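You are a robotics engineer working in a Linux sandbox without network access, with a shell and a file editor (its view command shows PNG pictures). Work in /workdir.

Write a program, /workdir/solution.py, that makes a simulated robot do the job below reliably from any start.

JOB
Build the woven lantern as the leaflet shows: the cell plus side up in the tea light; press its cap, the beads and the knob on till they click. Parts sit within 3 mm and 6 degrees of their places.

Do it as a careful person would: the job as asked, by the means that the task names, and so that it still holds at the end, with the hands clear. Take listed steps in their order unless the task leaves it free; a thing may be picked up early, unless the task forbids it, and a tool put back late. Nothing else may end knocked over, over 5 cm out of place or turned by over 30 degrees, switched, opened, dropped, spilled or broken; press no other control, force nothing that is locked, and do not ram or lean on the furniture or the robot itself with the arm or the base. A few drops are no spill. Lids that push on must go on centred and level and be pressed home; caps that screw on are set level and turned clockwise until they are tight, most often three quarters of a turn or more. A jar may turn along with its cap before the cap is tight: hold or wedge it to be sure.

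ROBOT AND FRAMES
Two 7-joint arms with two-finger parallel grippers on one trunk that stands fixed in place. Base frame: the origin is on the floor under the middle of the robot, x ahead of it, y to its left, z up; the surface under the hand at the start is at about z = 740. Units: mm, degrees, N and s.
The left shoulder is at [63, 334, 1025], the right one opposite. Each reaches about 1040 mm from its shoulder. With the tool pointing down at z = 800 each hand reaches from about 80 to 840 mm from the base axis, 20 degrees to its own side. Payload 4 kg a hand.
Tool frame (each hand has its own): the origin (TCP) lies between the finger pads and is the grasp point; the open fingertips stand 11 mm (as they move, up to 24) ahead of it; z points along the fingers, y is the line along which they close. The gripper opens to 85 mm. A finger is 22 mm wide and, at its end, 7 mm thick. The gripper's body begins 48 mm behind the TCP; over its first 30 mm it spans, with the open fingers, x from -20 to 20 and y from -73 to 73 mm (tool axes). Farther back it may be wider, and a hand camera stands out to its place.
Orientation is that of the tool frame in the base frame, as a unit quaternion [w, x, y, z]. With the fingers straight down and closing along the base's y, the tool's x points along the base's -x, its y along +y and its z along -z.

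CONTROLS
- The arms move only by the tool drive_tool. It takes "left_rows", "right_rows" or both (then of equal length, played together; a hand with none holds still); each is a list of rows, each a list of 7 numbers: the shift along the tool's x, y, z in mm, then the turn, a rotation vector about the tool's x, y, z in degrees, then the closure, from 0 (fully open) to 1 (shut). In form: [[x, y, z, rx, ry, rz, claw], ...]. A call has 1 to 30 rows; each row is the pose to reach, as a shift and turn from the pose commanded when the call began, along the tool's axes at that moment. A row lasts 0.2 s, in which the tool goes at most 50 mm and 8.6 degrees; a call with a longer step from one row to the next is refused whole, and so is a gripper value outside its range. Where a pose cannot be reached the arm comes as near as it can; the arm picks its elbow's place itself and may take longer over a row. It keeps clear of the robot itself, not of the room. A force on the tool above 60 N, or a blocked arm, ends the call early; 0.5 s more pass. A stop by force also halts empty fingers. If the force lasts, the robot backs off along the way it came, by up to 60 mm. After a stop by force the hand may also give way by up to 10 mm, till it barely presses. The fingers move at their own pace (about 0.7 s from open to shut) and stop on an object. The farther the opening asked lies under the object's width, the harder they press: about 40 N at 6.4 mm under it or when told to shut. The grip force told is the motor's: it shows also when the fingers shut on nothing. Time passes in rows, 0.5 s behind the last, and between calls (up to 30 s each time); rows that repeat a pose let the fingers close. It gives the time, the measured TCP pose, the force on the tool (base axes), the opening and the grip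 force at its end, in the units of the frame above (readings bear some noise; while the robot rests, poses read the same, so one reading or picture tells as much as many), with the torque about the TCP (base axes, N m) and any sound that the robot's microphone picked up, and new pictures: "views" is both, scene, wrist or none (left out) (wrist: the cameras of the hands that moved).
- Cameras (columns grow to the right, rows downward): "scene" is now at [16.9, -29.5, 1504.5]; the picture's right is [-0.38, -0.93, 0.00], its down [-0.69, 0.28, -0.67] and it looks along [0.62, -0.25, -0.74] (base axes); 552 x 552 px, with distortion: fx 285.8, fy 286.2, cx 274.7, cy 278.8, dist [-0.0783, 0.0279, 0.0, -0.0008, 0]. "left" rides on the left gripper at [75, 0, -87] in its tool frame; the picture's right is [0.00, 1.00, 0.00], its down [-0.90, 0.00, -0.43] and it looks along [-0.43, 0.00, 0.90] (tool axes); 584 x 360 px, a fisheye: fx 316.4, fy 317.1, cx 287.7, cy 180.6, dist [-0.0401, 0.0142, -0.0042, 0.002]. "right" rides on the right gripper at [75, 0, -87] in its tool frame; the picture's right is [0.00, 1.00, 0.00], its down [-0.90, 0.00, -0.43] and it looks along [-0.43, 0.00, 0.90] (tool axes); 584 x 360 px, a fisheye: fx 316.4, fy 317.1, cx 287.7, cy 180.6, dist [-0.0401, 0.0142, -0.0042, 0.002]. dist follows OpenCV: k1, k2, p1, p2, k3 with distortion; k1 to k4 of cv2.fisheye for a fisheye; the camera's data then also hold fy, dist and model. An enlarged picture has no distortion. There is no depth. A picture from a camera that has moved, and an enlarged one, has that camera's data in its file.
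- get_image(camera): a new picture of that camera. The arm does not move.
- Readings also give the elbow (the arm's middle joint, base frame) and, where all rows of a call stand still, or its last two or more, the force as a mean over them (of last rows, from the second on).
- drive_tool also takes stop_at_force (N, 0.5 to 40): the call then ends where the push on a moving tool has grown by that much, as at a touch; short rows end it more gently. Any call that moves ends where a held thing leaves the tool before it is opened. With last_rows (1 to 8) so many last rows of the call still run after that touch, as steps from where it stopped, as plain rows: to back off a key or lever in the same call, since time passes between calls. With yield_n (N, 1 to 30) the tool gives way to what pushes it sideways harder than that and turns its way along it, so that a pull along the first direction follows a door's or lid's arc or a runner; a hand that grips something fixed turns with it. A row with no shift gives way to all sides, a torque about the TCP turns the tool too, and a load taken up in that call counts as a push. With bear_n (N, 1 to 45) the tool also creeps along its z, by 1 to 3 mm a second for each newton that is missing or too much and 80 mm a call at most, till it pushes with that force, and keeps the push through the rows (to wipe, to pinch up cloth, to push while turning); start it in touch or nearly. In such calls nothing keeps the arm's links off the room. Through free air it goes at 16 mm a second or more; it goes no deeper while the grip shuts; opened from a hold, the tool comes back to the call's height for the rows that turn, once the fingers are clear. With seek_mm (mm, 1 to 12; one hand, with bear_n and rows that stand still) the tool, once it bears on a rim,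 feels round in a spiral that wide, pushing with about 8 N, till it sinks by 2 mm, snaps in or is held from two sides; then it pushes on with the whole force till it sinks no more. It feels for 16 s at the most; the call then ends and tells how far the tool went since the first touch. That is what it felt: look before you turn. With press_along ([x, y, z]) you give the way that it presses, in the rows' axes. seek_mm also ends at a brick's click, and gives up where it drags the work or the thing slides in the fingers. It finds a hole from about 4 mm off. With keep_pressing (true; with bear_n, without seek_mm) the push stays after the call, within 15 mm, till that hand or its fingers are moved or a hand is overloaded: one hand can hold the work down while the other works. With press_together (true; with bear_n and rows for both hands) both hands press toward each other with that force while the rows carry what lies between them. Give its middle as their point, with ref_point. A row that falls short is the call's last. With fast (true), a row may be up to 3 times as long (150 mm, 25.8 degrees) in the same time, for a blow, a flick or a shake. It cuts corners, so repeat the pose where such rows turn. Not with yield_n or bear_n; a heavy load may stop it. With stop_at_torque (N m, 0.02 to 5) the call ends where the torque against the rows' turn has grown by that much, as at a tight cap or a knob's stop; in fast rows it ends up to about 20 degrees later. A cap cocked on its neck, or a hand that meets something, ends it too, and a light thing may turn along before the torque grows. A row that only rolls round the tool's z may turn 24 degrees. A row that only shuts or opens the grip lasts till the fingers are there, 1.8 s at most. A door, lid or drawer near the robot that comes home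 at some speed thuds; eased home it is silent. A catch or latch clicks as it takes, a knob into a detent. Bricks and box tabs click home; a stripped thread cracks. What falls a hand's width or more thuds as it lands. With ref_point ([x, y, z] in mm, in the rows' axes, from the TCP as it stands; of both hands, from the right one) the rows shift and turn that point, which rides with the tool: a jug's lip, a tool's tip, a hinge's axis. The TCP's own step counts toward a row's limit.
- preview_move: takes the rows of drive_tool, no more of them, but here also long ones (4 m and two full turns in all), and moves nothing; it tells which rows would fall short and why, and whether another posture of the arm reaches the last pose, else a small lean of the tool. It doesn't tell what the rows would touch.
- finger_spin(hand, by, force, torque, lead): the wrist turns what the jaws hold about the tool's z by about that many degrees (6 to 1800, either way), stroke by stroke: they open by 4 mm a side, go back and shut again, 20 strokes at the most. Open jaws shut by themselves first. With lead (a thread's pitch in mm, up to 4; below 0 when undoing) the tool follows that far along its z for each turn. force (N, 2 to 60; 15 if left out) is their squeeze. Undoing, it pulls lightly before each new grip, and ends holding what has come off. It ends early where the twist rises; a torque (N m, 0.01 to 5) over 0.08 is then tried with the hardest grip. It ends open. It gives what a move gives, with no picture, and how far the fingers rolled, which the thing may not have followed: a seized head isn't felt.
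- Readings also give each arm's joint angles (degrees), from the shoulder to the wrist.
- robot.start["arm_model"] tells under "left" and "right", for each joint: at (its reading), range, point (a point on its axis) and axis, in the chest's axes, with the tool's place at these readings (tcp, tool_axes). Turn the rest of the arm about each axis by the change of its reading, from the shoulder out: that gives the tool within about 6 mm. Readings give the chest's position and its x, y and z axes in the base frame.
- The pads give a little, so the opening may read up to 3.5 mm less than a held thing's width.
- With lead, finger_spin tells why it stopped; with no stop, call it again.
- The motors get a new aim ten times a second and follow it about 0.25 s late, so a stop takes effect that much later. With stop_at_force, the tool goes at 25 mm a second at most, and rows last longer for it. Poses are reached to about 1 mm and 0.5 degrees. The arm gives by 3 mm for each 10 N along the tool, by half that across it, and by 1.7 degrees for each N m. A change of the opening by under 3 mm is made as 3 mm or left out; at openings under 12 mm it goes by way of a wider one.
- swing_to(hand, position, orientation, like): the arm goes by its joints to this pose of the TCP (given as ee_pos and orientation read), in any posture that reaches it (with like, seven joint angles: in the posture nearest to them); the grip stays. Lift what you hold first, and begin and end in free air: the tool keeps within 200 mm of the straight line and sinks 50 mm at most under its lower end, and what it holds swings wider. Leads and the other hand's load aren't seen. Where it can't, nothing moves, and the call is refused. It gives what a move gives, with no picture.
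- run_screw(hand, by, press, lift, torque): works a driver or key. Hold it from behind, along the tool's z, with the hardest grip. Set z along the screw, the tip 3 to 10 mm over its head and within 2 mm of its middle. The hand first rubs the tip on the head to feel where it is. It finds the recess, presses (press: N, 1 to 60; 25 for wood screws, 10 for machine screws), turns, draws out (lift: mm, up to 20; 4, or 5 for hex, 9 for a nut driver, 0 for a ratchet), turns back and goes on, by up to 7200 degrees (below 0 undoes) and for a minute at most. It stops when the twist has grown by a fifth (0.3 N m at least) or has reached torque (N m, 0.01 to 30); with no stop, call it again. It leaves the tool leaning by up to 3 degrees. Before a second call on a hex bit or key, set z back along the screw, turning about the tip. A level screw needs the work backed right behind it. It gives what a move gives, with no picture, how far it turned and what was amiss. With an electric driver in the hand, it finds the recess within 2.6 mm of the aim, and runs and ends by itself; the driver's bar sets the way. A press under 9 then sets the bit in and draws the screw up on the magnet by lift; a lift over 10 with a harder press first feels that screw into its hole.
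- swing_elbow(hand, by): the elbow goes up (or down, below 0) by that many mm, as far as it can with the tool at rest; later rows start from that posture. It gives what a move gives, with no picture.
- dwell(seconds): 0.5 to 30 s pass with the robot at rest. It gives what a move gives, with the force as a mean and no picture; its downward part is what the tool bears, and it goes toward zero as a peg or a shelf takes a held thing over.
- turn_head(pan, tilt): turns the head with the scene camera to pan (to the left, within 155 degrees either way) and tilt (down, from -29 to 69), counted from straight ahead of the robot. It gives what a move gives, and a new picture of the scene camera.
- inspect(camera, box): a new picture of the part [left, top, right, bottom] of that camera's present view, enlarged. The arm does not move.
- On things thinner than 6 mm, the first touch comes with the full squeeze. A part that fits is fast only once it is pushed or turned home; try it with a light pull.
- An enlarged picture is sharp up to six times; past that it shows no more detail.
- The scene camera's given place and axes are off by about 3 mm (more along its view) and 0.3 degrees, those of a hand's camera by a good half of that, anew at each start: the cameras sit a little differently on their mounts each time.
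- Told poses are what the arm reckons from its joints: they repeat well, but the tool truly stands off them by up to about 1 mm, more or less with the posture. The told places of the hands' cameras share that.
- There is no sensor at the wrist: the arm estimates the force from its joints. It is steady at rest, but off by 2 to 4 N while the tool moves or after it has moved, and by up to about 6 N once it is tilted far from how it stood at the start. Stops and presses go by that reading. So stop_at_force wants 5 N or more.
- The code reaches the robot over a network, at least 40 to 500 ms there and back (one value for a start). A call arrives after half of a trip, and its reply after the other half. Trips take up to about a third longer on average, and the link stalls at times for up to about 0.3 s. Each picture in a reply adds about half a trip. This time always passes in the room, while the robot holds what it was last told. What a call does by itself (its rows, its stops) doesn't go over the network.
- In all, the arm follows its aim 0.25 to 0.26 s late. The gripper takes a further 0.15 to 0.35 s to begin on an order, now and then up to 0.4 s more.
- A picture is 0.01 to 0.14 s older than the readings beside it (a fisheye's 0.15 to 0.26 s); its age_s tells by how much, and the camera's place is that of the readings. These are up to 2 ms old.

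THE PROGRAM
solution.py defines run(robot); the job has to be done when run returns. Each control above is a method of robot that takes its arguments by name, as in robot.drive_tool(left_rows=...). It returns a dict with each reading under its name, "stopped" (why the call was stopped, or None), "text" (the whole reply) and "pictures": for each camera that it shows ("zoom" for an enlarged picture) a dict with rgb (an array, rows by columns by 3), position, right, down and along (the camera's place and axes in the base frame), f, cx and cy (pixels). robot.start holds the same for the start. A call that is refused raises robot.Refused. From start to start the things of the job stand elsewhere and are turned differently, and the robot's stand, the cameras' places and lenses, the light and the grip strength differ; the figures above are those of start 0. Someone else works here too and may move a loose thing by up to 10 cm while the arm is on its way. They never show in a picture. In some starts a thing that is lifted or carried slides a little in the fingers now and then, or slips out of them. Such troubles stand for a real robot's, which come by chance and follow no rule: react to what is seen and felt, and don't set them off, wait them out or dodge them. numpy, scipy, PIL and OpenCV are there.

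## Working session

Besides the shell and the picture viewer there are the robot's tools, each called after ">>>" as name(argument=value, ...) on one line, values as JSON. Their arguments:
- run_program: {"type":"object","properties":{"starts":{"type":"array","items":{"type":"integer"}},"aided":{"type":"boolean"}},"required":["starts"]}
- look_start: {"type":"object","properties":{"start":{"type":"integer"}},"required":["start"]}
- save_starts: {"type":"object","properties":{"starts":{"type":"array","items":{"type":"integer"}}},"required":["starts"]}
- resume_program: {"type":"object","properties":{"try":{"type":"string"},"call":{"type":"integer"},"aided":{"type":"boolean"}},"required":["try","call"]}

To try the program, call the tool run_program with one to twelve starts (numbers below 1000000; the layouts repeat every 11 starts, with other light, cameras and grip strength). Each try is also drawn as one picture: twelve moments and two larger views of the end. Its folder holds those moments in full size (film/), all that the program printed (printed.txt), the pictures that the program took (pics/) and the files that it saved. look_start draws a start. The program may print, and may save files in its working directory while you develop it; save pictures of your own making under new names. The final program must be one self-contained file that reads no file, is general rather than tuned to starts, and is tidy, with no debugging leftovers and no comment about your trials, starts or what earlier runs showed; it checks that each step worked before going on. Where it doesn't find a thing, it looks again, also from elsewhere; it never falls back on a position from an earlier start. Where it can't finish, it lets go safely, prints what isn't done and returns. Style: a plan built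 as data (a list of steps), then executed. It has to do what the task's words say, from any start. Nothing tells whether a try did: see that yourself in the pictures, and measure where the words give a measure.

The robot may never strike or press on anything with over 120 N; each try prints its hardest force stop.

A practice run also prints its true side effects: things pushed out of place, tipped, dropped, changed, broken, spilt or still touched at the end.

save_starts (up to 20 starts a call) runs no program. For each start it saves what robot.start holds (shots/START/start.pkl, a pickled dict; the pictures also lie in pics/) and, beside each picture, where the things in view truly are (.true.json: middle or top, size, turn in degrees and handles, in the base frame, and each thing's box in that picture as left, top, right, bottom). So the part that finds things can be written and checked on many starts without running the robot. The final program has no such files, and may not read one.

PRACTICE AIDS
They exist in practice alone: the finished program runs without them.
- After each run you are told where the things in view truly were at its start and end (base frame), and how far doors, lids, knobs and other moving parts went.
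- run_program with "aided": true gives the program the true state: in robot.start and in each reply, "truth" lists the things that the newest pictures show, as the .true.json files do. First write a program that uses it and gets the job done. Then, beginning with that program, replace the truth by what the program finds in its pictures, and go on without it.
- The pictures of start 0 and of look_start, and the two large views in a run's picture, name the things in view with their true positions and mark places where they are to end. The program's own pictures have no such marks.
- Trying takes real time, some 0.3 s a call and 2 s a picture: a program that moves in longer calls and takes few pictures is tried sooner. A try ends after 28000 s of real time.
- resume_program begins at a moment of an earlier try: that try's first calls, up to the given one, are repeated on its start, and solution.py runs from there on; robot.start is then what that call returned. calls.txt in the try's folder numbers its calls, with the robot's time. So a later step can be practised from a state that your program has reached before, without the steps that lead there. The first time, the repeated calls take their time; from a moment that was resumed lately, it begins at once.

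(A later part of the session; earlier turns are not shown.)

```bash
cd /workdir && cat src/40_hand.py src/50_survey.py
```

```text
# ---------------------------------------------------------------- the hands

WIDEST = 85.0
PLAY, RELEASE = 13.0, 10.0     # how much wider than a part the fingers open, to take it and to let it go
CAMERA_AT = np.array([75.0, 0.0, -87.0])
CAMERA_ALONG = np.array([-0.432, 0.0, 0.902])
WRIST_BEHIND, WRIST_NEAREST = 310.0, 250.0
UPPER_ARM, FOREARM, ARM_LENGTH = 421.0, 314.0, 724.0


def tool(position, yaw=180.0, tilt=0.0):
    """A tool pose, fingers down. At yaw 180 the camera is on the far side; tilt swings the fingers toward it."""
    return pose(position, (0, 0, yaw)) @ turned(y=180 + tilt)


def swing_of(T):
    """The rotation vector that swings the fingers from straight down to the way they point at T."""
    return unit(np.cross(T[:3, 2], UP)) * (180 - lean_of(T))


def heading(T):
    """The yaw of a tool pose, counted the way that the right wrist can turn."""
    return (yaw_of(pose(turn=-swing_of(T)) @ T) + 200) % 360 - 20


def under_way(A, B, share):
    """A tool pose between two others that asks no more of the wrist than they do."""
    position, swing, yaw = ((1 - share) * a + share * b for a, b in
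                            ((A[:3, 3], B[:3, 3]), (swing_of(A), swing_of(B)), (heading(A), heading(B))))
    return pose(position, swing) @ tool((0, 0, 0), yaw)


def looking_at(point, distance, yaw=180.0, tilt=0.0):
    """The tool pose that has this point in the middle of the hand camera's picture."""
    return tool(point, yaw, tilt) @ pose(-CAMERA_AT - distance * CAMERA_ALONG)


def way_out(T):
    """The steepest way up along the faces of the pads."""
    return unit(UP - T[2, 1] * T[:3, 1])


def fingertips(width):
    """How far the fingertips stand ahead of the TCP at this opening."""
    return float(np.sqrt(57.1 ** 2 - (width / 2 - 5.5) ** 2)) - 32.6


def gripper_solids(width):
    """The corners of the convex pieces of the fingers, the gripper's body with the wrist, and the camera."""
    tip, gap = fingertips(width), width / 2
    boxes = [((-40, 40), (-43, 43), (-330, -100)), ((-20, 20), (-30, 30), (-100, -48)),
             ((60, 100), (-17, 17), (-120, -84)), ((-54, -30), (-17, 17), (-122, -84))]
    links = ((gap + 1, tip - 37), (gap + 29, tip - 44), (gap + 33, tip - 50), (63 + gap / 3, -62), (40, -95), (3, -80))
    solids = [[68 * unit(way) - WRIST_BEHIND * UP for way in product((-1, 0, 1), repeat=3) if any(way)]]
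    for s in (-1, 1):
        boxes += [((-11, 11), (s * gap, s * (gap + 7)), (tip - 38, tip)),
                  ((-8, 8), (s * (gap + 6), s * (gap + 14)), (tip - 40, tip - 6))]
        solids.append([(x, s * y, z) for x in (-19, 19) for y, z in links])
    return [np.array(corners, float) for corners in solids + [list(product(*box)) for box in boxes]]


@lru_cache(maxsize=None)
def gripper_shape(width):
    shape = Shape()
    for corners in gripper_solids(width):
        shape.solid(corners)
    return shape


@lru_cache(maxsize=None)
def gripper_skin(width):
    """Points on the outside of the gripper and the wrist, in the tool frame."""
    clouds = []
    for corners in gripper_solids(width):
        pitch = 3.0 if corners[:, 2].max() > 0 else 7.0 if corners[:, 2].min() > -200 else 14.0
        for a, b, c in corners[ConvexHull(corners).simplices]:
            u, v = np.meshgrid(*[np.linspace(0, 1, int(norm(end - a) / pitch) + 2) for end in (b, c)])
            u, v = u[u + v < 1.001, None], v[u + v < 1.001, None]
            clouds.append(a + u * (b - a) + v * (c - a))
    return np.unique(np.vstack(clouds).round(1), axis=0)


def between_pads(width):
    """Points that fill the room between the pads, in the tool frame."""
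    return list(product((-10, 0, 10), np.arange(-width / 2, width / 2, 1.5), fingertips(width) - np.arange(0, 38, 9)))


class Hand:
    """One arm with its gripper and camera, moved by poses in the base frame."""

    def __init__(self, robot, side):
        self.robot, self.side = robot, side
        start = robot.start
        self.shoulder = np.add(start["chest position"], start["arm_model"][side]["point"][1])
        self.mount = np.eye(4)
        self.clicks, self.remaining = 0, []
        self.read(start)
        self.aim = self.pose
        self.opening = min(self.width, WIDEST)
        self.lens = View(start["pictures"][side])
        self.camera_on_tool = inv(self.pose) @ self.lens.told

    @property
    def thing(self):
        return gripper_shape(self.width), self.pose

    def read(self, reply):
        w, x, y, z = reply[self.side + "_orientation"]
        self.pose = pose(reply[self.side + "_ee_pos"], Rotation.from_quat([x, y, z, w]).as_rotvec(degrees=True))
        self.force = np.array(reply[self.side + "_contact_force"], float)
        self.width = reply[self.side + "_width"]
        self.squeeze = reply[self.side + "_gripper_force"]
        self.joints = np.array(reply[self.side + "_joint angles"], float)
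        self.stopped = reply["stopped"] or ("out of reach" if "out of reach" in reply["text"] else None)
        self.clicks += "snap" in str(reply.get("heard"))
        devread(self, reply)  #DEV

    def drive(self, poses, **options):
        """Run one call through these poses."""
        claw = float(np.clip(1 - self.opening / WIDEST, 0, 1))
        steps = [inv(self.aim) @ T for T in poses]
        rows = [[*map(float, step[:3, 3]), *map(float, turn_of(step)), claw] for step in steps]
        self.read(self.robot.drive_tool(**{self.side + "_rows": rows}, **options))
        off = norm(self.pose[:3, 3] - poses[-1][:3, 3]) + norm(turn_of(inv(self.pose) @ poses[-1]))
        pushed = norm(self.force) > 5
        if self.stopped or "bear_n" in options or (off > 3.5 and not pushed):
            self.aim = self.pose
        else:
            self.aim = poses[-1] if pushed else between(poses[-1], self.pose, 0.4)

    def move(self, *waypoints, step=40.0, **options):
        """Go straight from waypoint to waypoint, by at most step mm a row. False if something stopped it."""
        poses, here = [], self.aim
        for goal in waypoints:
            count = int(np.ceil(max(norm(goal[:3, 3] - here[:3, 3]) / step, norm(turn_of(inv(here) @ goal)) / 8, 1)))
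            poses += [between(here, goal, (k + 1) / count) for k in range(count)]
            here = goal
        while poses:
            rows, poses = poses[:29], poses[29:]
            self.drive(rows + rows[-1:], **options)
            gaps = [norm(T[:3, 3] - self.aim[:3, 3]) + norm(turn_of(inv(T) @ self.aim)) for T in rows]
            if self.stopped or (poses and gaps[-1] > 4):
                self.remaining = rows[int(np.argmin(gaps)):] + poses
                return False
            if poses:
                self.aim = rows[-1]
        return True

    def settle(self, goal, points=((0, 0, 20),), within=(0.6, 0.6, 0.7), axes=np.eye(3)):
        """Approach the goal anew, which beats the arm's dead band, until these points of the tool frame are there."""
        for _ in range(5):
            off = (apply(self.pose, points) - apply(goal, points)) @ axes
            if self.stopped or (np.abs(off) < within).all():
                return
            self.drive([shift(0, 1.5, 3) @ goal] * 2 + [goal] * 2)
        note('   unsettled', off.round(2).tolist())  #DEV

    def swing_to(self, goal, **options):
        """Go by the joints, where a straight way fails. It needs much free room."""
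        x, y, z, w = map(float, Rotation.from_matrix(goal[:3, :3]).as_quat())
        try:
            self.read(self.robot.swing_to(hand=self.side, position=goal[:3, 3].tolist(), orientation=[w, x, y, z],
                                          **options))
        except self.robot.Refused as refusal:
            raise Trouble(f"the {self.side} arm is stuck") from refusal
        self.aim = self.pose

    def raise_elbow(self):
        if abs(self.joints[2]) > 30:
            self.read(self.robot.swing_elbow(hand=self.side, by=200))
            self.aim, self.stopped = self.pose, None
            note('   elbow', self.joints)  #DEV

    def spare_reach(self, T):
        return ARM_LENGTH - norm(apply(T, (0, 0, -WRIST_BEHIND)) - self.shoulder)

    def posture(self, T):
        """The right arm's joint angles at this pose, with its elbow up."""
        span = apply(T, (0, 0, -WRIST_BEHIND)) - self.shoulder
        length = np.clip(norm(span), WRIST_NEAREST, ARM_LENGTH)
        pan, lean, rise, bend = np.degrees([
            np.arctan2(span[1], span[0]), np.arccos(unit(span)[2]),
            np.arccos((UPPER_ARM ** 2 + length ** 2 - FOREARM ** 2) / (2 * UPPER_ARM * length)),
            np.arccos((length ** 2 - UPPER_ARM ** 2 - FOREARM ** 2) / (2 * UPPER_ARM * FOREARM))])
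        W = turned(y=rise - lean - bend) @ turned(z=-pan) @ T
        twist, roll = -np.degrees([np.arctan2(W[1, 2], W[0, 2]), np.arctan2(-W[2, 1], W[2, 0])])
        level = heading(T) - 180 - pan
        return np.array([pan, lean - rise, 0, bend, twist, lean_of(W), level + wrap(roll - level)])

    def can_take_up(self, T):
        """Whether the arm gets to this pose with its wrist clear of the trunk and no joint near its end."""
        wrist = apply(T, (0, 0, -WRIST_BEHIND))
        if self.spare_reach(T) < 0 or norm((wrist - self.shoulder)[:2]) < WRIST_NEAREST or norm(wrist[:2]) < 340:
            return False
        twist, pitch, roll = self.posture(T)[4:]
        return wrist[1] < 60 and abs(twist) < 115 and 15 < pitch < 110 and abs(roll) < 150 and 10 < heading(T) < 330

    def within_reach(self, T):
        """T, shifted at the same height if it lies too far from the shoulder or too close to it."""
        outward = (apply(T, (0, 0, -WRIST_BEHIND)) - self.shoulder) * (1, 1, 0)
        T = pose(max(0, WRIST_NEAREST + 1 - norm(outward)) * unit(outward)) @ T
        for _ in range(int(norm(outward) / 2)):
            if self.spare_reach(T) >= 0:
                break
            T = pose(-2 * unit(outward)) @ T
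        return T

    def grip(self, opening):
        self.opening = opening
        self.drive([self.aim] * 3)
        if self.stopped:
            self.drive([self.aim] * 3)

    def grip_gently(self, width):
        """Grip a frail thing no harder than it takes. The fingers heed only large changes, so they start afresh."""
        self.grip(width - 3)
        for under in (4, 5):
            if self.squeeze < 4:
                self.grip(width + PLAY)
                self.grip(width - under)

    def grips(self, width):
        """Whether the fingers press on something that may be this wide."""
        return self.width > width / 2 and self.squeeze > 1.5

    def picture(self):
        return View(self.robot.get_image(camera=self.side)["pictures"][self.side], self.mount)

    def enlarged(self, points, margin=10.0):
        """An enlarged picture that shows these points and margin mm around them."""
        self.lens.camera = self.pose @ self.camera_on_tool @ self.mount
        points = np.atleast_2d(points)
        size = np.array(self.lens.rgb.shape[1::-1])
        pixels = np.clip(self.lens.project(points), 0, size)
        low, high = pixels.min(axis=0), pixels.max(axis=0)
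        half = max(48, (high - low).max() / 2 + margin * self.lens.focal[0] / norm(points - self.lens.eye).min())
        middle = np.clip((low + high) / 2, np.minimum(half, size / 2), size - np.minimum(half, size / 2))
        box = np.concatenate([np.maximum(middle - half, 0), np.minimum(middle + half, size)])
        reply = self.robot.inspect(camera=self.side, box=[int(round(v)) for v in box])
        return View(reply["pictures"]["zoom"], self.mount, [self.thing])


# ---------------------------------------------------------------- finding things on the table

def colour_maps(rgb, grey):
    """How much each pixel looks like each material, from 0 to 255, given the colour of the dark table top."""
    burnt_out = ramp(cv2.GaussianBlur(rgb[..., 0].astype(np.float32), (0, 0), 0.6), 238, 250)
    exposure = max(1.0, np.log(0.32) / np.log(grey.mean() / 256))
    rgb, grey = ((values / np.float32(256)) ** np.float32(exposure) for values in (rgb, grey))
    tones = cv2.GaussianBlur(rgb, (0, 0), 0.6) / grey.mean()
    cast = (grey / grey.mean()) ** (1 - 0.55 * ramp(tones.mean(axis=2, keepdims=True), 1.0, 2.5))
    tones = (tones / cast).astype(np.float32)
    hue, _, value = cv2.split(cv2.cvtColor(tones, cv2.COLOR_RGB2HSV))
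    tint = np.ptp(tones, axis=2) / (value + 0.25)
    hue = wrap(hue - 120) + 120
    ground = np.maximum(cv2.morphologyEx(cv2.blur(value, (9, 9)), cv2.MORPH_OPEN, np.ones((45, 45))), 0.8)

    def band(low, high, soft):
        return ramp(hue, low - soft, low) * ramp(hue, high + soft, high)

    shares = {
        "table": ramp(tint, 0.24, 0.14) * ramp(value, 2.0, 1.7),
        "white": ramp(tint, 0.2, 0.12) * ramp(value / ground, 1.4, 1.8),
        "pale": ramp(tint, 0.2, 0.12) * ramp(value, 1.3, 1.7) * ramp(ground, 1.6, 2.2),
        "plain": ramp(tint, 0.18, 0.1),
        "all plain": ramp(cv2.dilate(tint, np.ones((7, 7))), 0.2, 0.12),
        "grey": 0.7 * ramp(tint, 0.2, 0.12),
        "wood": band(24, 50 + 25 * burnt_out, 10) * ramp(tint * (1 + 1.5 * burnt_out), 0.1, 0.2),
        "gold": band(38, 56 + 12 * burnt_out, 8) * ramp(tint * (1 + 0.3 * burnt_out), 0.3, 0.45),
        "straw": band(46, 72, 8) * ramp(tint, 0.04, 0.1),
        "red": band(-20, 6, 8) * ramp(tint, 0.25, 0.45),
        "blue": band(200, 235, 15) * ramp(tint, 0.2, 0.35),
        "dark": ramp(value, 1.9, 1.2),
    }
    return {material: np.rint(255 * share).astype(np.uint8) for material, share in shares.items()}


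def disc(outer, inner=0.0):
    return lambda x, y: (np.hypot(x, y) <= outer) & (np.hypot(x, y) >= inner)


def block(half_x, half_y, at_x=0.0, at_y=0.0):
    """A rectangle, or its mirror images about both axes."""
    return lambda x, y: (np.abs(np.abs(x) - at_x) <= half_x) & (np.abs(np.abs(y) - at_y) <= half_y)


def border(half_x, half_y, width):
    return lambda x, y: block(half_x + width, half_y + width)(x, y) & ~block(half_x, half_y)(x, y)


# What a thing shows from above: its period of turn (0 if round) and layers of (height, material, outline).
LOOKS = {
    "base": (90, [(26, "wood", block(56, 56)), (26, "dark", block(4, 4, 46, 46)), (20, "free", border(68, 68, 5)),
                  (24, "solid", border(50, 50, 7))]),
    "frame": (90, [(8, "wood", border(33, 33, 23)), (8, "free", block(28, 28)), (8, "free", border(60, 60, 4)),
                   (7, "solid", border(52, 52, 4))]),
    "post rack": (90, [(17, "solid", block(42, 42)), (17, "free", border(49, 49, 5)), (18, "wood", block(42, 42)),
                       (110, "solid", block(5, 5, 27, 27)), (110, "free", border(40, 40, 8))]),
    "card rack": (180, [(20, "solid", block(56, 128)), (20, "free", border(64, 133, 5)), (21, "wood", block(56, 128)),
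                        (20, "solid", border(55, 124, 5))]),
    "tea light": (0, [(13, "white", disc(16, 6)), (8, "free", disc(27, 22)), (18, "all plain", disc(7)),
                      (8, "solid", disc(17, 7))]),
    "cap": (0, [(11, "white", disc(17, 9)), (8, "free", disc(27, 22)), (20, "wood", disc(3))]),
    "cell": (0, [(19, "plain", disc(10)), (4, "wood", disc(17, 14)), (4, "free", disc(26, 21)),
                 (4, "solid", disc(17))]),
    "shade": (0, [(69, "straw", disc(28, 25)), (40, "solid", disc(28, 24)), (68, "free", disc(38, 33))]),
    "bead": (0, [(8, "gold", disc(7.5)), (8, "free", disc(16, 12)), (8, "solid", disc(7.5))]),
    "knob": (0, [(10, "red", disc(9.5)), (10, "free", disc(19, 15)), (10, "solid", disc(9.5))]),
}


class Survey:
    """Maps of the table, made from wide pictures of the right hand's camera."""

    CELL = 2.0

    def __init__(self, views, unhidden, shoulder):
        self.views, self.unhidden = views, unhidden
        self.xs = shoulder[0] + np.arange(160, 840, self.CELL)
        self.ys = shoulder[1] + np.arange(-580, 400, self.CELL)
        self.colours = []
        for view in views:
            tones = view.rgb[unhidden > 0.5].astype(np.float32)
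            low, high = np.percentile(tones.sum(axis=1), [15, 50])
            grey = np.median(tones[(tones.sum(axis=1) >= low) & (tones.sum(axis=1) <= high)], axis=0)
            self.colours.append(colour_maps(view.rgb, grey))
        self._layers = {}

    def seen(self, points, material):
        """How much these points look like a material; "free" if any view shows the table through them."""
        if material == "solid":
            return 1 - self.seen(points, "free")
        total, weight = np.zeros(points.shape[:-1], np.float32), 1e-12
        for view, colours in zip(self.views, self.colours):
            pixels = view.project(points)
            shown = sample(self.unhidden, pixels)
            if material == "free":
                total = np.maximum(total, shown * sample(colours["table"], pixels))
            else:
                steep = shown * unit(view.eye - points)[..., 2] ** 16
                total, weight = total + steep * sample(colours[material], pixels), weight + steep
        return (total if material == "free" else total / weight).astype(np.float32) / 255

    def layer(self, height, material):
        if (height, material) not in self._layers:
            points = np.stack(np.meshgrid(self.xs, self.ys, [TABLE + height], indexing="ij"), axis=-1)[:, :, 0]
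            self._layers[height, material] = self.seen(points, material)
        return self._layers[height, material]

    def find(self, name, least):
        """The places on the table that look like this thing, as (score, pose), the best first."""
        period, layers = LOOKS[name]
        x, y = np.meshgrid(*[np.arange(-160, 161, self.CELL)] * 2, indexing="ij")
        best = best_yaw = np.zeros((len(self.xs), len(self.ys)))
        for yaw in np.arange(0, period or 1, 3.0):
            c, s = np.cos(np.radians(yaw)), np.sin(np.radians(yaw))
            shares = []
            for height, material, outline in layers:
                kernel = outline(c * x + s * y, c * y - s * x).astype(np.float32)
                shares.append(cv2.filter2D(self.layer(height, material), -1, kernel / kernel.sum(),
                                           borderType=cv2.BORDER_CONSTANT))
            score = np.exp(np.log(np.clip(shares, 1e-3, 1)).mean(axis=0))
            best, best_yaw = np.maximum(best, score), np.where(score > best, yaw, best_yaw)
        best = cv2.GaussianBlur(best, (0, 0), 0.6)
        found = []
        while best.max() > least and len(found) < 8:
            i, j = np.unravel_index(best.argmax(), best.shape)
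            found.append((float(best[i, j]), pose((self.xs[i], self.ys[j], TABLE), (0, 0, best_yaw[i, j]))))
            cv2.circle(best, (int(j), int(i)), 25 if period else 8, 0, -1)
        return found

    def place_of(self, name, beside=()):
        """The likeliest pose of this thing that is clear of these others."""
        for _, T in self.find(name, 0.66):
            if not beside or clearance(T[None, :3, 3], beside, 40.0)[0] > 35:
                return T
        raise Trouble(f"the {name} is not to be seen")

    def card_in(self, slot):
        """The kind and colour of the card that stands in this slot of the rack, or None."""
        rims = {"panel": [(x, 0, 103) for x in range(-36, 37, 6)],
                "arch": [(47 * np.sin(a), 0, 11 + 47 * np.cos(a)) for a in np.linspace(-1, 1, 13)]}
        scores = {}
        for kind, rim in rims.items():
            points = apply(slot, np.array(rim) + np.arange(-8, 9)[:, None, None] * (0, 1, 0))
            pixels = [view.project(points) for view in self.views]
            near = sorted((k for k in range(len(pixels)) if sample(self.unhidden, pixels[k]).min() > 0.5),
                          key=lambda k: norm(self.views[k].eye - slot[:3, 3]))[:4]
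            for colour in ("red", "blue"):
                bands = [cv2.dilate(sample(self.colours[k][colour], pixels[k]), np.ones((5, 1))) for k in near]
                scores[kind, colour] = np.mean(bands, axis=2).min(axis=0).max() / 255 if near else 0
        best = max(scores, key=lambda key: scores[key] + 0.2 * (key[0] == "panel"))
        note('   slot', slot[:2, 3].round(), best, np.round(list(scores.values()), 2))  #DEV
        return best if scores[best] > 0.3 else None

    @cached_property
    def heights(self):
        """How high things stand on each cell of the map, at the most."""
        levels = np.array([5, 12, 20, 30, 45, 60, 75, 90, 105, 120, 135, 150, 170, 190, 210])
        solid = np.array([self.layer(level, "solid") > 0.5 for level in levels[:-1]])
        grounded = solid & (solid.cumsum(axis=0) >= 0.7 * np.arange(1, len(levels))[:, None, None])
        return (grounded * levels[1:, None, None]).max(axis=0).astype(np.float32)

    def cells(self, points):
        """The columns and rows of the map that lie under these points."""
        return (np.asarray(points)[..., 1::-1] - (self.ys[0], self.xs[0])) / self.CELL


def unhidden_pixels(hand):
    """1 where the hand's camera sees past its own open fingers."""
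    lens = hand.lens
    lens.camera = hand.camera_on_tool
    mask = np.ones(lens.rgb.shape[:2], np.float32)
    for s in (-1, 1):
        for ys, zs, half in (((41, 58), (-30, 12), 12), ((0, 78), (-70, -44), 21), ((36, 78), (-50, -25), 21)):
            corners = [(x, s * y, z) for x in (-half, half) for y in np.linspace(*ys, 5) for z in zs]
            cv2.fillConvexPoly(mask, cv2.convexHull(lens.project(corners).astype(np.int32)), 0)
    return cv2.erode(mask, np.ones((17, 17)), borderValue=0)
```

```bash
cd /workdir && cat src/60_kinds.py src/62_strays.py
```

```text
# ---------------------------------------------------------------- the kinds of parts, and the plan

@dataclass(frozen=True, eq=False)
class Kind:
    """How a kind of part is handled. Lengths are in the part's own frame."""
    name: str
    shape: Shape
    width: float            # between the pads
    grips: tuple            # where the pads may meet it: point, line of closing, awkwardness
    depth: float            # how far the fingertips reach past that point
    entry: float            # from its first touch to its seat
    play: tuple = (1.0, 1.0)    # how far off along x and y it still goes in
    period: float = 0.0     # the turn after which it looks the same; 0 if it is round
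    feet: tuple = ((0, 0, 0),)  # the points that have to meet their places
    drop: float = 0.0       # how far above its seat the fingers have to stop
    guided: float = 2.2     # how much higher than that it may be let go
    lift: float = 8.0       # straight up, to get it free
    crown: tuple = ()       # the points where it may be pressed down
    push: float = 11.0      # how hard, unless it clicks
    clicks: bool = False
    reversible: bool = False    # whether it is the same upside down

    @property
    def is_ball(self):
        return bool(self.shape.balls)

    @property
    def is_card(self):
        return self.width < 5


def round_grips(z):
    return tuple(((0, 0, z), axis, 0) for axis in ring(24)[:12])


X, Y = (1, 0, 0), (0, 1, 0)
TEA_LIGHT = Kind("tea light", body_shape(), 38, round_grips(6), depth=3, entry=7, drop=4, crown=((0, 0, 14),), push=25)
CELL = Kind("cell", cell_shape(), 24.5, round_grips(3.5), depth=2, entry=3.7, drop=2.2, crown=((0, 0, 5),), push=35)
CAP = Kind("cap", cap_shape(), 38.8, round_grips(7), depth=5, entry=5, play=(0.8, 0.8), drop=1.5,
           crown=((0, 0, 11),), clicks=True)
SHADE = Kind("shade", shade_shape(), 56.6, round_grips(56), depth=12, entry=7, play=(0.8, 0.8), reversible=True)
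POST = Kind("post", post_shape(), 14, tuple(((0, 0, z), axis, 88 - z) for z in (88, 55, 20) for axis in (X, Y)),
            depth=12, entry=12, period=90, feet=((0, 0, -12),), guided=7, lift=18, crown=((0, 0, 120),))
PANEL = Kind("panel", panel_shape(), 2.4,
             tuple(((x, 0, z), Y, (x / 10) ** 2 + 10 * (abs(x) > 10) + 2 * (z - 81))
                   for z in (81, 91, 97) for x in (0, -10, 10, -22, 22, -33, 33)),
             depth=9, entry=POST_HEIGHT, play=(0.9, 0.6), period=180, feet=((-42, 0, 0), (42, 0, 0)), guided=70,
             lift=21, crown=((0, 0, 100),), reversible=True)
FRAME = Kind("frame", frame_shape(), 27,
             tuple((44.5 * out + aside * np.cross(UP, out) + 5 * UP, out, abs(aside) / 2)
                   for out in ring(4) for aside in (0, -14, 14)),
             depth=3.5, entry=18, period=90, feet=tuple((POST_SPAN * i, POST_SPAN * j, 0) for i, j in CORNERS),
             guided=9, crown=tuple(44.5 * ring(4) + FRAME_THICK * UP), reversible=True)
BEAD = Kind("bead", bead_shape(1), 18.8, round_grips(8.5), depth=6, entry=10, drop=1.5,
            crown=((0, 0, 17.4),), clicks=True)
ARCH = Kind("arch", arch_shape(), 3, (((0, 0, 44), Y, 0), ((-19, 0, 41), Y, 6), ((19, 0, 41), Y, 6)), depth=15,
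            entry=7, play=(1.0, 0.4), period=180, feet=((-44, 0, -7), (44, 0, -7)), lift=21,
            crown=((-19, 0, 49), (19, 0, 49)))
ARCH_BY_ITS_LEG = replace(ARCH, width=14, depth=3, grips=tuple(
    (44 * out, out, 20) for out in ring(24)[np.ix_((1, 2, 10, 11), (0, 2, 1))]))
KNOB = Kind("knob", bead_shape(1.31), 24.8, round_grips(11), depth=7.5, entry=9, drop=1.5,
            crown=((0, 0, 22.8),), clicks=True)


@dataclass(eq=False)
class Part:
    kind: Kind
    pose: np.ndarray
    colour: str = ""

    @property
    def thing(self):
        return self.kind.shape, self.pose

    @property
    def corners(self):
        return apply(self.pose, self.kind.shape.corners)

    @property
    def middle(self):
        return apply(self.pose, self.kind.shape.middle)

    @property
    def radius(self):
        return norm(self.corners - self.middle).max()

    @property
    def stands(self):
        return lean_of(self.pose) < 0.1

    @property
    def face(self):
        """The normal of a fallen card's upper face."""
        return self.pose[:3, 1] * np.sign(self.pose[2, 1])

    def moved_to(self, T):
        return Part(self.kind, T, self.colour)

    def upended(self):
        return self.moved_to(self.pose @ pose(self.kind.shape.corners.max(axis=0) * UP, (0, 180, 0)))

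    def serves(self, step):
        return (self.kind, self.colour) == (step.kind, step.colour)


@dataclass(frozen=True)
class Step:
    name: str
    kind: Kind
    place: tuple            # x, y, z and turn, from the middle of the base's top
    on: tuple = ()          # the parts that take it, if the base doesn't
    colour: str = ""


def post_name(i, j):
    return f"{'far' if i > 0 else 'near'} {'left' if j > 0 else 'right'} post"


DECK = POST_HEIGHT + FRAME_THICK
POST_ORDER = ((1, -1), (-1, -1), (1, 1), (-1, 1))
PLAN = [
    Step("tea light", TEA_LIGHT, (0, 0, 0, 0)),
    Step("cell", CELL, (0, 0, 10.3, 0), ("tea light",)),
    Step("cap", CAP, (0, 0, 9, 0), ("tea light",)),
    Step("shade", SHADE, (0, 0, 0, 0)),
    *[Step(post_name(i, j), POST, (POST_SPAN * i, POST_SPAN * j, 0, 0)) for i, j in POST_ORDER],
    Step("far panel", PANEL, (POST_SPAN, 0, 0, 90), (post_name(1, 1), post_name(1, -1)), "red"),
    Step("right panel", PANEL, (0, -POST_SPAN, 0, 0), (post_name(1, -1), post_name(-1, -1)), "blue"),
    Step("left panel", PANEL, (0, POST_SPAN, 0, 0), (post_name(1, 1), post_name(-1, 1)), "blue"),
    Step("near panel", PANEL, (-POST_SPAN, 0, 0, 90), (post_name(-1, 1), post_name(-1, -1)), "red"),
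    Step("frame", FRAME, (0, 0, POST_HEIGHT, 0), tuple(post_name(i, j) for i, j in CORNERS)),
    *[Step("bead on the " + post_name(i, j), BEAD, (POST_SPAN * i, POST_SPAN * j, DECK, 0), ("frame",))
      for i, j in POST_ORDER],
    Step("red arch", ARCH, (0, 0, DECK, 0), ("frame",), "red"),
    Step("blue arch", ARCH, (0, 0, DECK, 90), ("frame",), "blue"),
    Step("knob", KNOB, (0, 0, DECK + ARCH_RADIUS, 0), ("blue arch",)),
]
STEPS = {step.name: step for step in PLAN}

# ---------------------------------------------------------------- finding a part that has fallen, however it lies

WHITE = ("white", "pale")
MATERIALS = {"tea light": WHITE, "cell": ("grey", *WHITE), "cap": WHITE, "shade": ("straw", *WHITE), "post": ("wood",),
             "frame": ("wood",), "bead": ("gold",), "knob": ("red",)}


def changes(view, earlier):
    """How much each pixel differs from an earlier picture from that place."""
    ahead = apply(view.camera, 400 * UP)
    slide = np.column_stack([np.eye(2), view.project(ahead) - earlier.project(ahead)])
    now, then = (np.log(cv2.GaussianBlur(rgb.astype(np.float32), (0, 0), 0.8) + 25)
                 for rgb in (view.rgb, cv2.warpAffine(earlier.rgb, slide, earlier.rgb.shape[1::-1])))
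    then += np.median(now - then, axis=(0, 1))
    gap = np.max([np.maximum(a - cv2.dilate(b, None), cv2.erode(b, None) - a) for a, b in ((now, then), (then, now))],
                 axis=(0, 3))
    return cv2.morphologyEx(cv2.dilate(ramp(gap, 0.05, 0.13), None), cv2.MORPH_CLOSE, np.ones((11, 11)))


def silhouettes(view, things):
    mask = np.zeros(view.rgb.shape[:2], np.float32)
    for shape, T in things:
        for hull in shape.hulls:
            cv2.fillConvexPoly(mask, cv2.convexHull(view.project(apply(T, hull)).astype(np.int32)), 1)
    return mask


class Evidence:
    """For the room above the table: how well a survey's pictures allow that a part's material is there."""

    CELL = 3.0

    def __init__(self, survey, part, known, table, changed):
        self.origin = np.array([survey.xs[0], survey.ys[0], table - 6])
        size = (np.array([np.ptp(survey.xs), np.ptp(survey.ys), 200]) / self.CELL).astype(int)
        self.masks = []
        for view, colours, new in zip(survey.views, survey.colours, changed):
            material = np.max([colours[name] for name in MATERIALS.get(part.kind.name, [part.colour])], axis=0)
            weave = np.ones((13, 13) if part.kind is PANEL else (5, 5))
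            material = cv2.morphologyEx(material, cv2.MORPH_CLOSE, weave) * survey.unhidden * new / 255
            self.masks.append((view, material, np.maximum(1 - survey.unhidden, silhouettes(view, known))))
        self.grid, length = np.zeros(size, np.float32), 2 * part.radius + 5
        for level in range(2, size[2]):
            cells, likely = self.allowed(np.indices((*size[:2], 1)).reshape(3, -1).T + (0, 0, level))
            points = self.origin + self.CELL * cells
            room = clearance(points, known, length)
            self.grid[tuple(cells.T)] = likely * (room > 0) * (np.minimum(room, points[:, 2] - table) < length)

    def allowed(self, cells):
        """Those cells that no picture rules out, and how clearly the best three pictures show the material there."""
        least, seen = np.ones(len(cells)), np.zeros((3, len(cells)))
        for view, material, covered in self.masks:
            pixels = view.project(self.origin + self.CELL * cells)[:, ::-1].round()
            pixels = tuple(np.clip(pixels, 0, np.array(covered.shape) - 1).astype(int).T)
            seen = np.sort([*seen, material[pixels] * (1 - 0.4 * covered[pixels])], axis=0)[1:]
            least = np.minimum(least, np.maximum(material[pixels], covered[pixels]))
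            cells, seen, least = cells[least > 0.05], seen[:, least > 0.05], least[least > 0.05]
        likely = least * seen.mean(axis=0)
        return cells[likely > 0.05], likely[likely > 0.05]

    def at(self, places, turns, probes, blur):
        """The evidence at these probe points, for each of many poses."""
        grid, found = gaussian_filter(self.grid, blur), []
        for some in np.array_split(np.arange(len(places)), 30):
            points = (places[some] - self.origin)[:, None] + probes @ turns[some].as_matrix().transpose(0, 2, 1)
            found.append(map_coordinates(grid, np.moveaxis(points, -1, 0) / self.CELL, order=1))
        return np.vstack(found)


def likely_poses(evidence, shape):
    """Poses in which the shape is filled with its material and has none around it, as (score, pose), the best first."""
    cloud = RANDOM.uniform(shape.corners.min(axis=0) - 8, shape.corners.max(axis=0) + 8, (20000, 3))
    gap, middle = shape.distance(cloud), shape.middle
    probes = np.vstack([cloud[gap < 0][:70], cloud[(gap > 4) & (gap < 8)][:70]]) - middle

    def scores(places, turns, blur):
        inside, around = evidence.at(places, turns, probes, blur).reshape(-1, 2, 70).mean(axis=2).T
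        sunk = turns.as_matrix()[:, 2] @ probes[:70].T < evidence.origin[2] + 3 - places[:, 2:]
        return inside - 0.8 * around - 2 * sunk.mean(axis=1)

    count, cells = 60000, np.argwhere(evidence.grid >= 0.4 * evidence.grid.max())
    angles = RANDOM.uniform(0, 360, (count, 3))
    angles[::2, :2] = 90 * (angles[::2, :2] // 90)
    turns = Rotation.from_euler("zxz", angles, degrees=True)
    places = evidence.origin + evidence.CELL * RANDOM.choice(cells, count)
    places -= turns.apply(RANDOM.choice(probes[:70], count))
    order = np.argsort(-scores(places, turns, 1.0))
    best = order[np.sort(np.unique(places[order] // 12, axis=0, return_index=True)[1])[:120]]
    for step in np.geomspace(6, 0.7, 16):
        parents = np.repeat(best, 50)
        change = step * RANDOM.normal(size=(len(parents), 6)) * (np.arange(len(parents)) % 50 / 50)[:, None]
        places = places[parents] + change[:, :3]
        turns = Rotation.from_rotvec(change[:, 3:] / probes.std()) * turns[parents]
        merit = scores(places, turns, step / 6)
        best = merit.reshape(-1, 50).argmax(axis=1) + 50 * np.arange(len(best))
    found = []
    for k in best[np.argsort(-merit[best])]:
        if all(norm(places[k] - apply(T, middle)) > np.median(norm(probes)) + 5 for _, T in found):
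            found.append((merit[k], pose(places[k], turns[k].as_rotvec(degrees=True)) @ pose(-middle)))
    return found


def weave(columns, rows):
    """The middles of a panel's 7 by 9 woven squares, or the 6 by 8 crossings between them."""
    return np.array([(10 * (i - (columns - 1) / 2), 0, 50 + 9.56 * (j - (rows - 1) / 2))
                     for j in range(rows) for i in range(columns)])


def woven_poses(views, known):
    """The poses of the panels, other than the known ones, whose whole weave is in one of these pictures."""
    panels = [apply(T, shape.middle) for shape, T in known if shape is PANEL.shape]
    for view in views:
        zoom = 2 if view.model else 1
        image = cv2.resize(255 - view.rgb.min(axis=2), None, fx=zoom, fy=zoom, interpolation=cv2.INTER_CUBIC)
        for _ in range(4):
            found, pixels = cv2.findChessboardCornersSB(image, (6, 8))
            if not found:
                break
            cv2.fillConvexPoly(image, cv2.convexHull(pixels.astype(np.int32)), 200)
            rays = ((pixels + 0.5) / zoom - 0.5 - view.centre) / view.focal
            if view.model:
                rays = cv2.fisheye.undistortPoints(rays, np.eye(3), np.array(view.dist, float))
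            _, turn, place = cv2.solvePnP(weave(6, 8), rays, np.eye(3), None)
            T = view.camera @ pose(place.ravel(), np.degrees(turn.ravel()))
            if all(norm(apply(T, PANEL.shape.middle) - middle) > 12 for middle in panels):
                yield T


def shows_weave(panel, view, others):
    """Whether the picture has light and dark squares where the panel's weave should be."""
    points = apply(panel.pose, weave(7, 9))
    pixels = view.project(points)
    shown = np.flatnonzero(view.contains(pixels) & ~Assembly([*others, *view.fingers]).hides(points, view.eye, 0.3))
    tones = sample(view.rgb.min(axis=2), pixels[None])[0]
    return len(shown) > 20 and abs(np.corrcoef(tones[shown], shown % 2)[0, 1]) > 0.6


def turned_about_middle(shape, T, turn):
    return T @ pose(shape.middle, turn) @ pose(-shape.middle)


def how_it_lies(kind, guess, views, others):
    """Try every way up at about this pose; gives the pose that the pictures bear out best, and how well."""
    shape = kind.shape
    if kind.period:
        starts = [turned_about_middle(shape, guess, (0, 180 * (k % 2), 0)) for k in range(36)]
        starts = [turned_about_middle(shape, T, k // 2 * np.array([0, 90 * (kind is PANEL), 25 * (kind is POST)]))
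                  for k, T in enumerate(starts)]
        starts = [pose(RANDOM.normal(0, k / 5, 3)) @ turned_about_middle(shape, T, RANDOM.normal(0, k / 4, 3))
                  for k, T in enumerate(starts)]
        starts += woven_poses(views, others) if kind is PANEL else []
        spread = (3, 3, 3, 4, 4, 12 if kind is POST else 4)
    else:
        turns = [(0, 0, 0), (180, 0, 0)] + [lean * axis for lean in (30, 60, 90, 120, 150) for axis in ring(12)]
        starts = [pose(apply(guess, shape.middle), turn) @ pose(-shape.middle) for turn in turns]
        spread = (3, 3, 3, 7, 7, 0)

    def refined(T, share):
        T, quality = fit(shape, T, np.multiply(spread, share), views, others, T @ pose(shape.middle))
        return (quality - 0.35) * sum(len(visible_edges(shape, T, view, others)[0]) for view in views), quality, T

    tries = sorted((refined(T, 1) for T in starts), key=lambda t: -t[0])
    tries += [refined(T, share) for _, _, T in tries[:3] for share in (1, 0.4)]
    if kind is PANEL:
        crosswise = turned_about_middle(shape, tries[0][2], (0, 90, 0))
        tries += [refined(crosswise @ shift(7.6 * i, 0, 7.6 * j), 0.6) for i, j in CORNERS]
    _, quality, T = max(tries, key=lambda t: t[0])
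    return T, quality


def is_credible(part, views, others, bench):
    """Whether the part is in sight, has its looks, and rests on the table or on these things without sinking in."""
    points = np.vstack([part.corners, apply(part.pose, part.kind.shape.points)])
    shown, whole = (sum(len(visible_edges(*part.thing, view, things)[0]) for view in views) for things in (others, ()))
    height = points[:, 2].min() - bench.table
    supports = [thing for thing in others if thing[0] not in dict(bench.bounds)]
    borne = height < 25 or clearance(points, supports).min() < 4
    sunk = height < -4 or (part.kind.name in LOOKS and clearance(points, others).min() < -4)
    note('  credible', shown, whole, clearance(points, others).min().round(1), height.round(1), borne)  #DEV
    if shown < 0.35 * whole or sunk or not borne or (part.colour and not looks_right(part, views, others)):
        return False
    return part.kind is not PANEL or any(shows_weave(part, view, others) for view in views)


def facing(part, view):
    return part.pose[:3, 2] @ unit(view.eye - part.middle)


def face_of(cell, views):
    """What the cell shows on the side that is taken for its top: "plus", "blank", or None if it is no cell."""
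    rings = apply(cell.pose, [radius * ring(48) + 5 * UP for radius in (2.8, 3.3, 3.8, 4.3, 7.5)])
    crosses, dots, best = [], [], max(facing(cell, view) for view in views)
    for view in (view for view in views if facing(cell, view) > best - 0.15):
        tones = 20 + sample(view.rgb, view.project(rings)).mean(axis=2)
        waves = np.abs(np.fft.rfft(tones[:-1].mean(axis=0)))
        crosses.append(waves[4] / waves[0] / max(best, 0.3))
        dots.append(abs(tones[:-1].mean() / tones[-1].mean() - 1))
    note('  plus', np.round(crosses, 2).tolist(), np.round(dots, 2).tolist())  #DEV
    return "plus" if np.median(crosses) > 0.065 else "blank" if np.median(dots) < 0.1 else None


def looks_right(part, views, others):
    """Whether a cell shows its plus, and a card its colour all along its outline."""
    if not part.colour:
        return part.kind is not CELL or face_of(part, views[:1]) == "plus"
    shares = []
    for view in views:
        coloured = cv2.dilate(colour_maps(view.rgb, np.full(3, 70))[part.colour], np.ones((9, 9)))
        pixels = view.project(apply(part.pose, visible_edges(*part.thing, view, others)[0])).astype(int)
        shares += list(coloured[pixels[:, 1], pixels[:, 0]] / 255)
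    note('  colour', np.mean(shares).round(2))  #DEV
    return np.mean(shares) > 0.5


def at_rest(part, views, table):
    """The part, with its measured pose set right by what is known of how such a thing can lie; or None."""
    kind = part.kind
    if kind.reversible or kind is CELL:
        part = max(part, part.upended(), key=lambda guise: max(facing(guise, view) for view in views))
    face = face_of(part, views) if kind is CELL else "any"
    if lean_of(part.pose) < (35 if kind.is_ball else 2.5 if kind.period else 5):
        part = part.moved_to(pose(part.middle - kind.shape.middle, (0, 0, yaw_of(part.pose))))
    if face == "blank":
        part = part.upended()
    gap = part.corners[:, 2].min() - table
    return part.moved_to(shift(z=-gap * (gap < 2.5)) @ part.pose) if face else None
```

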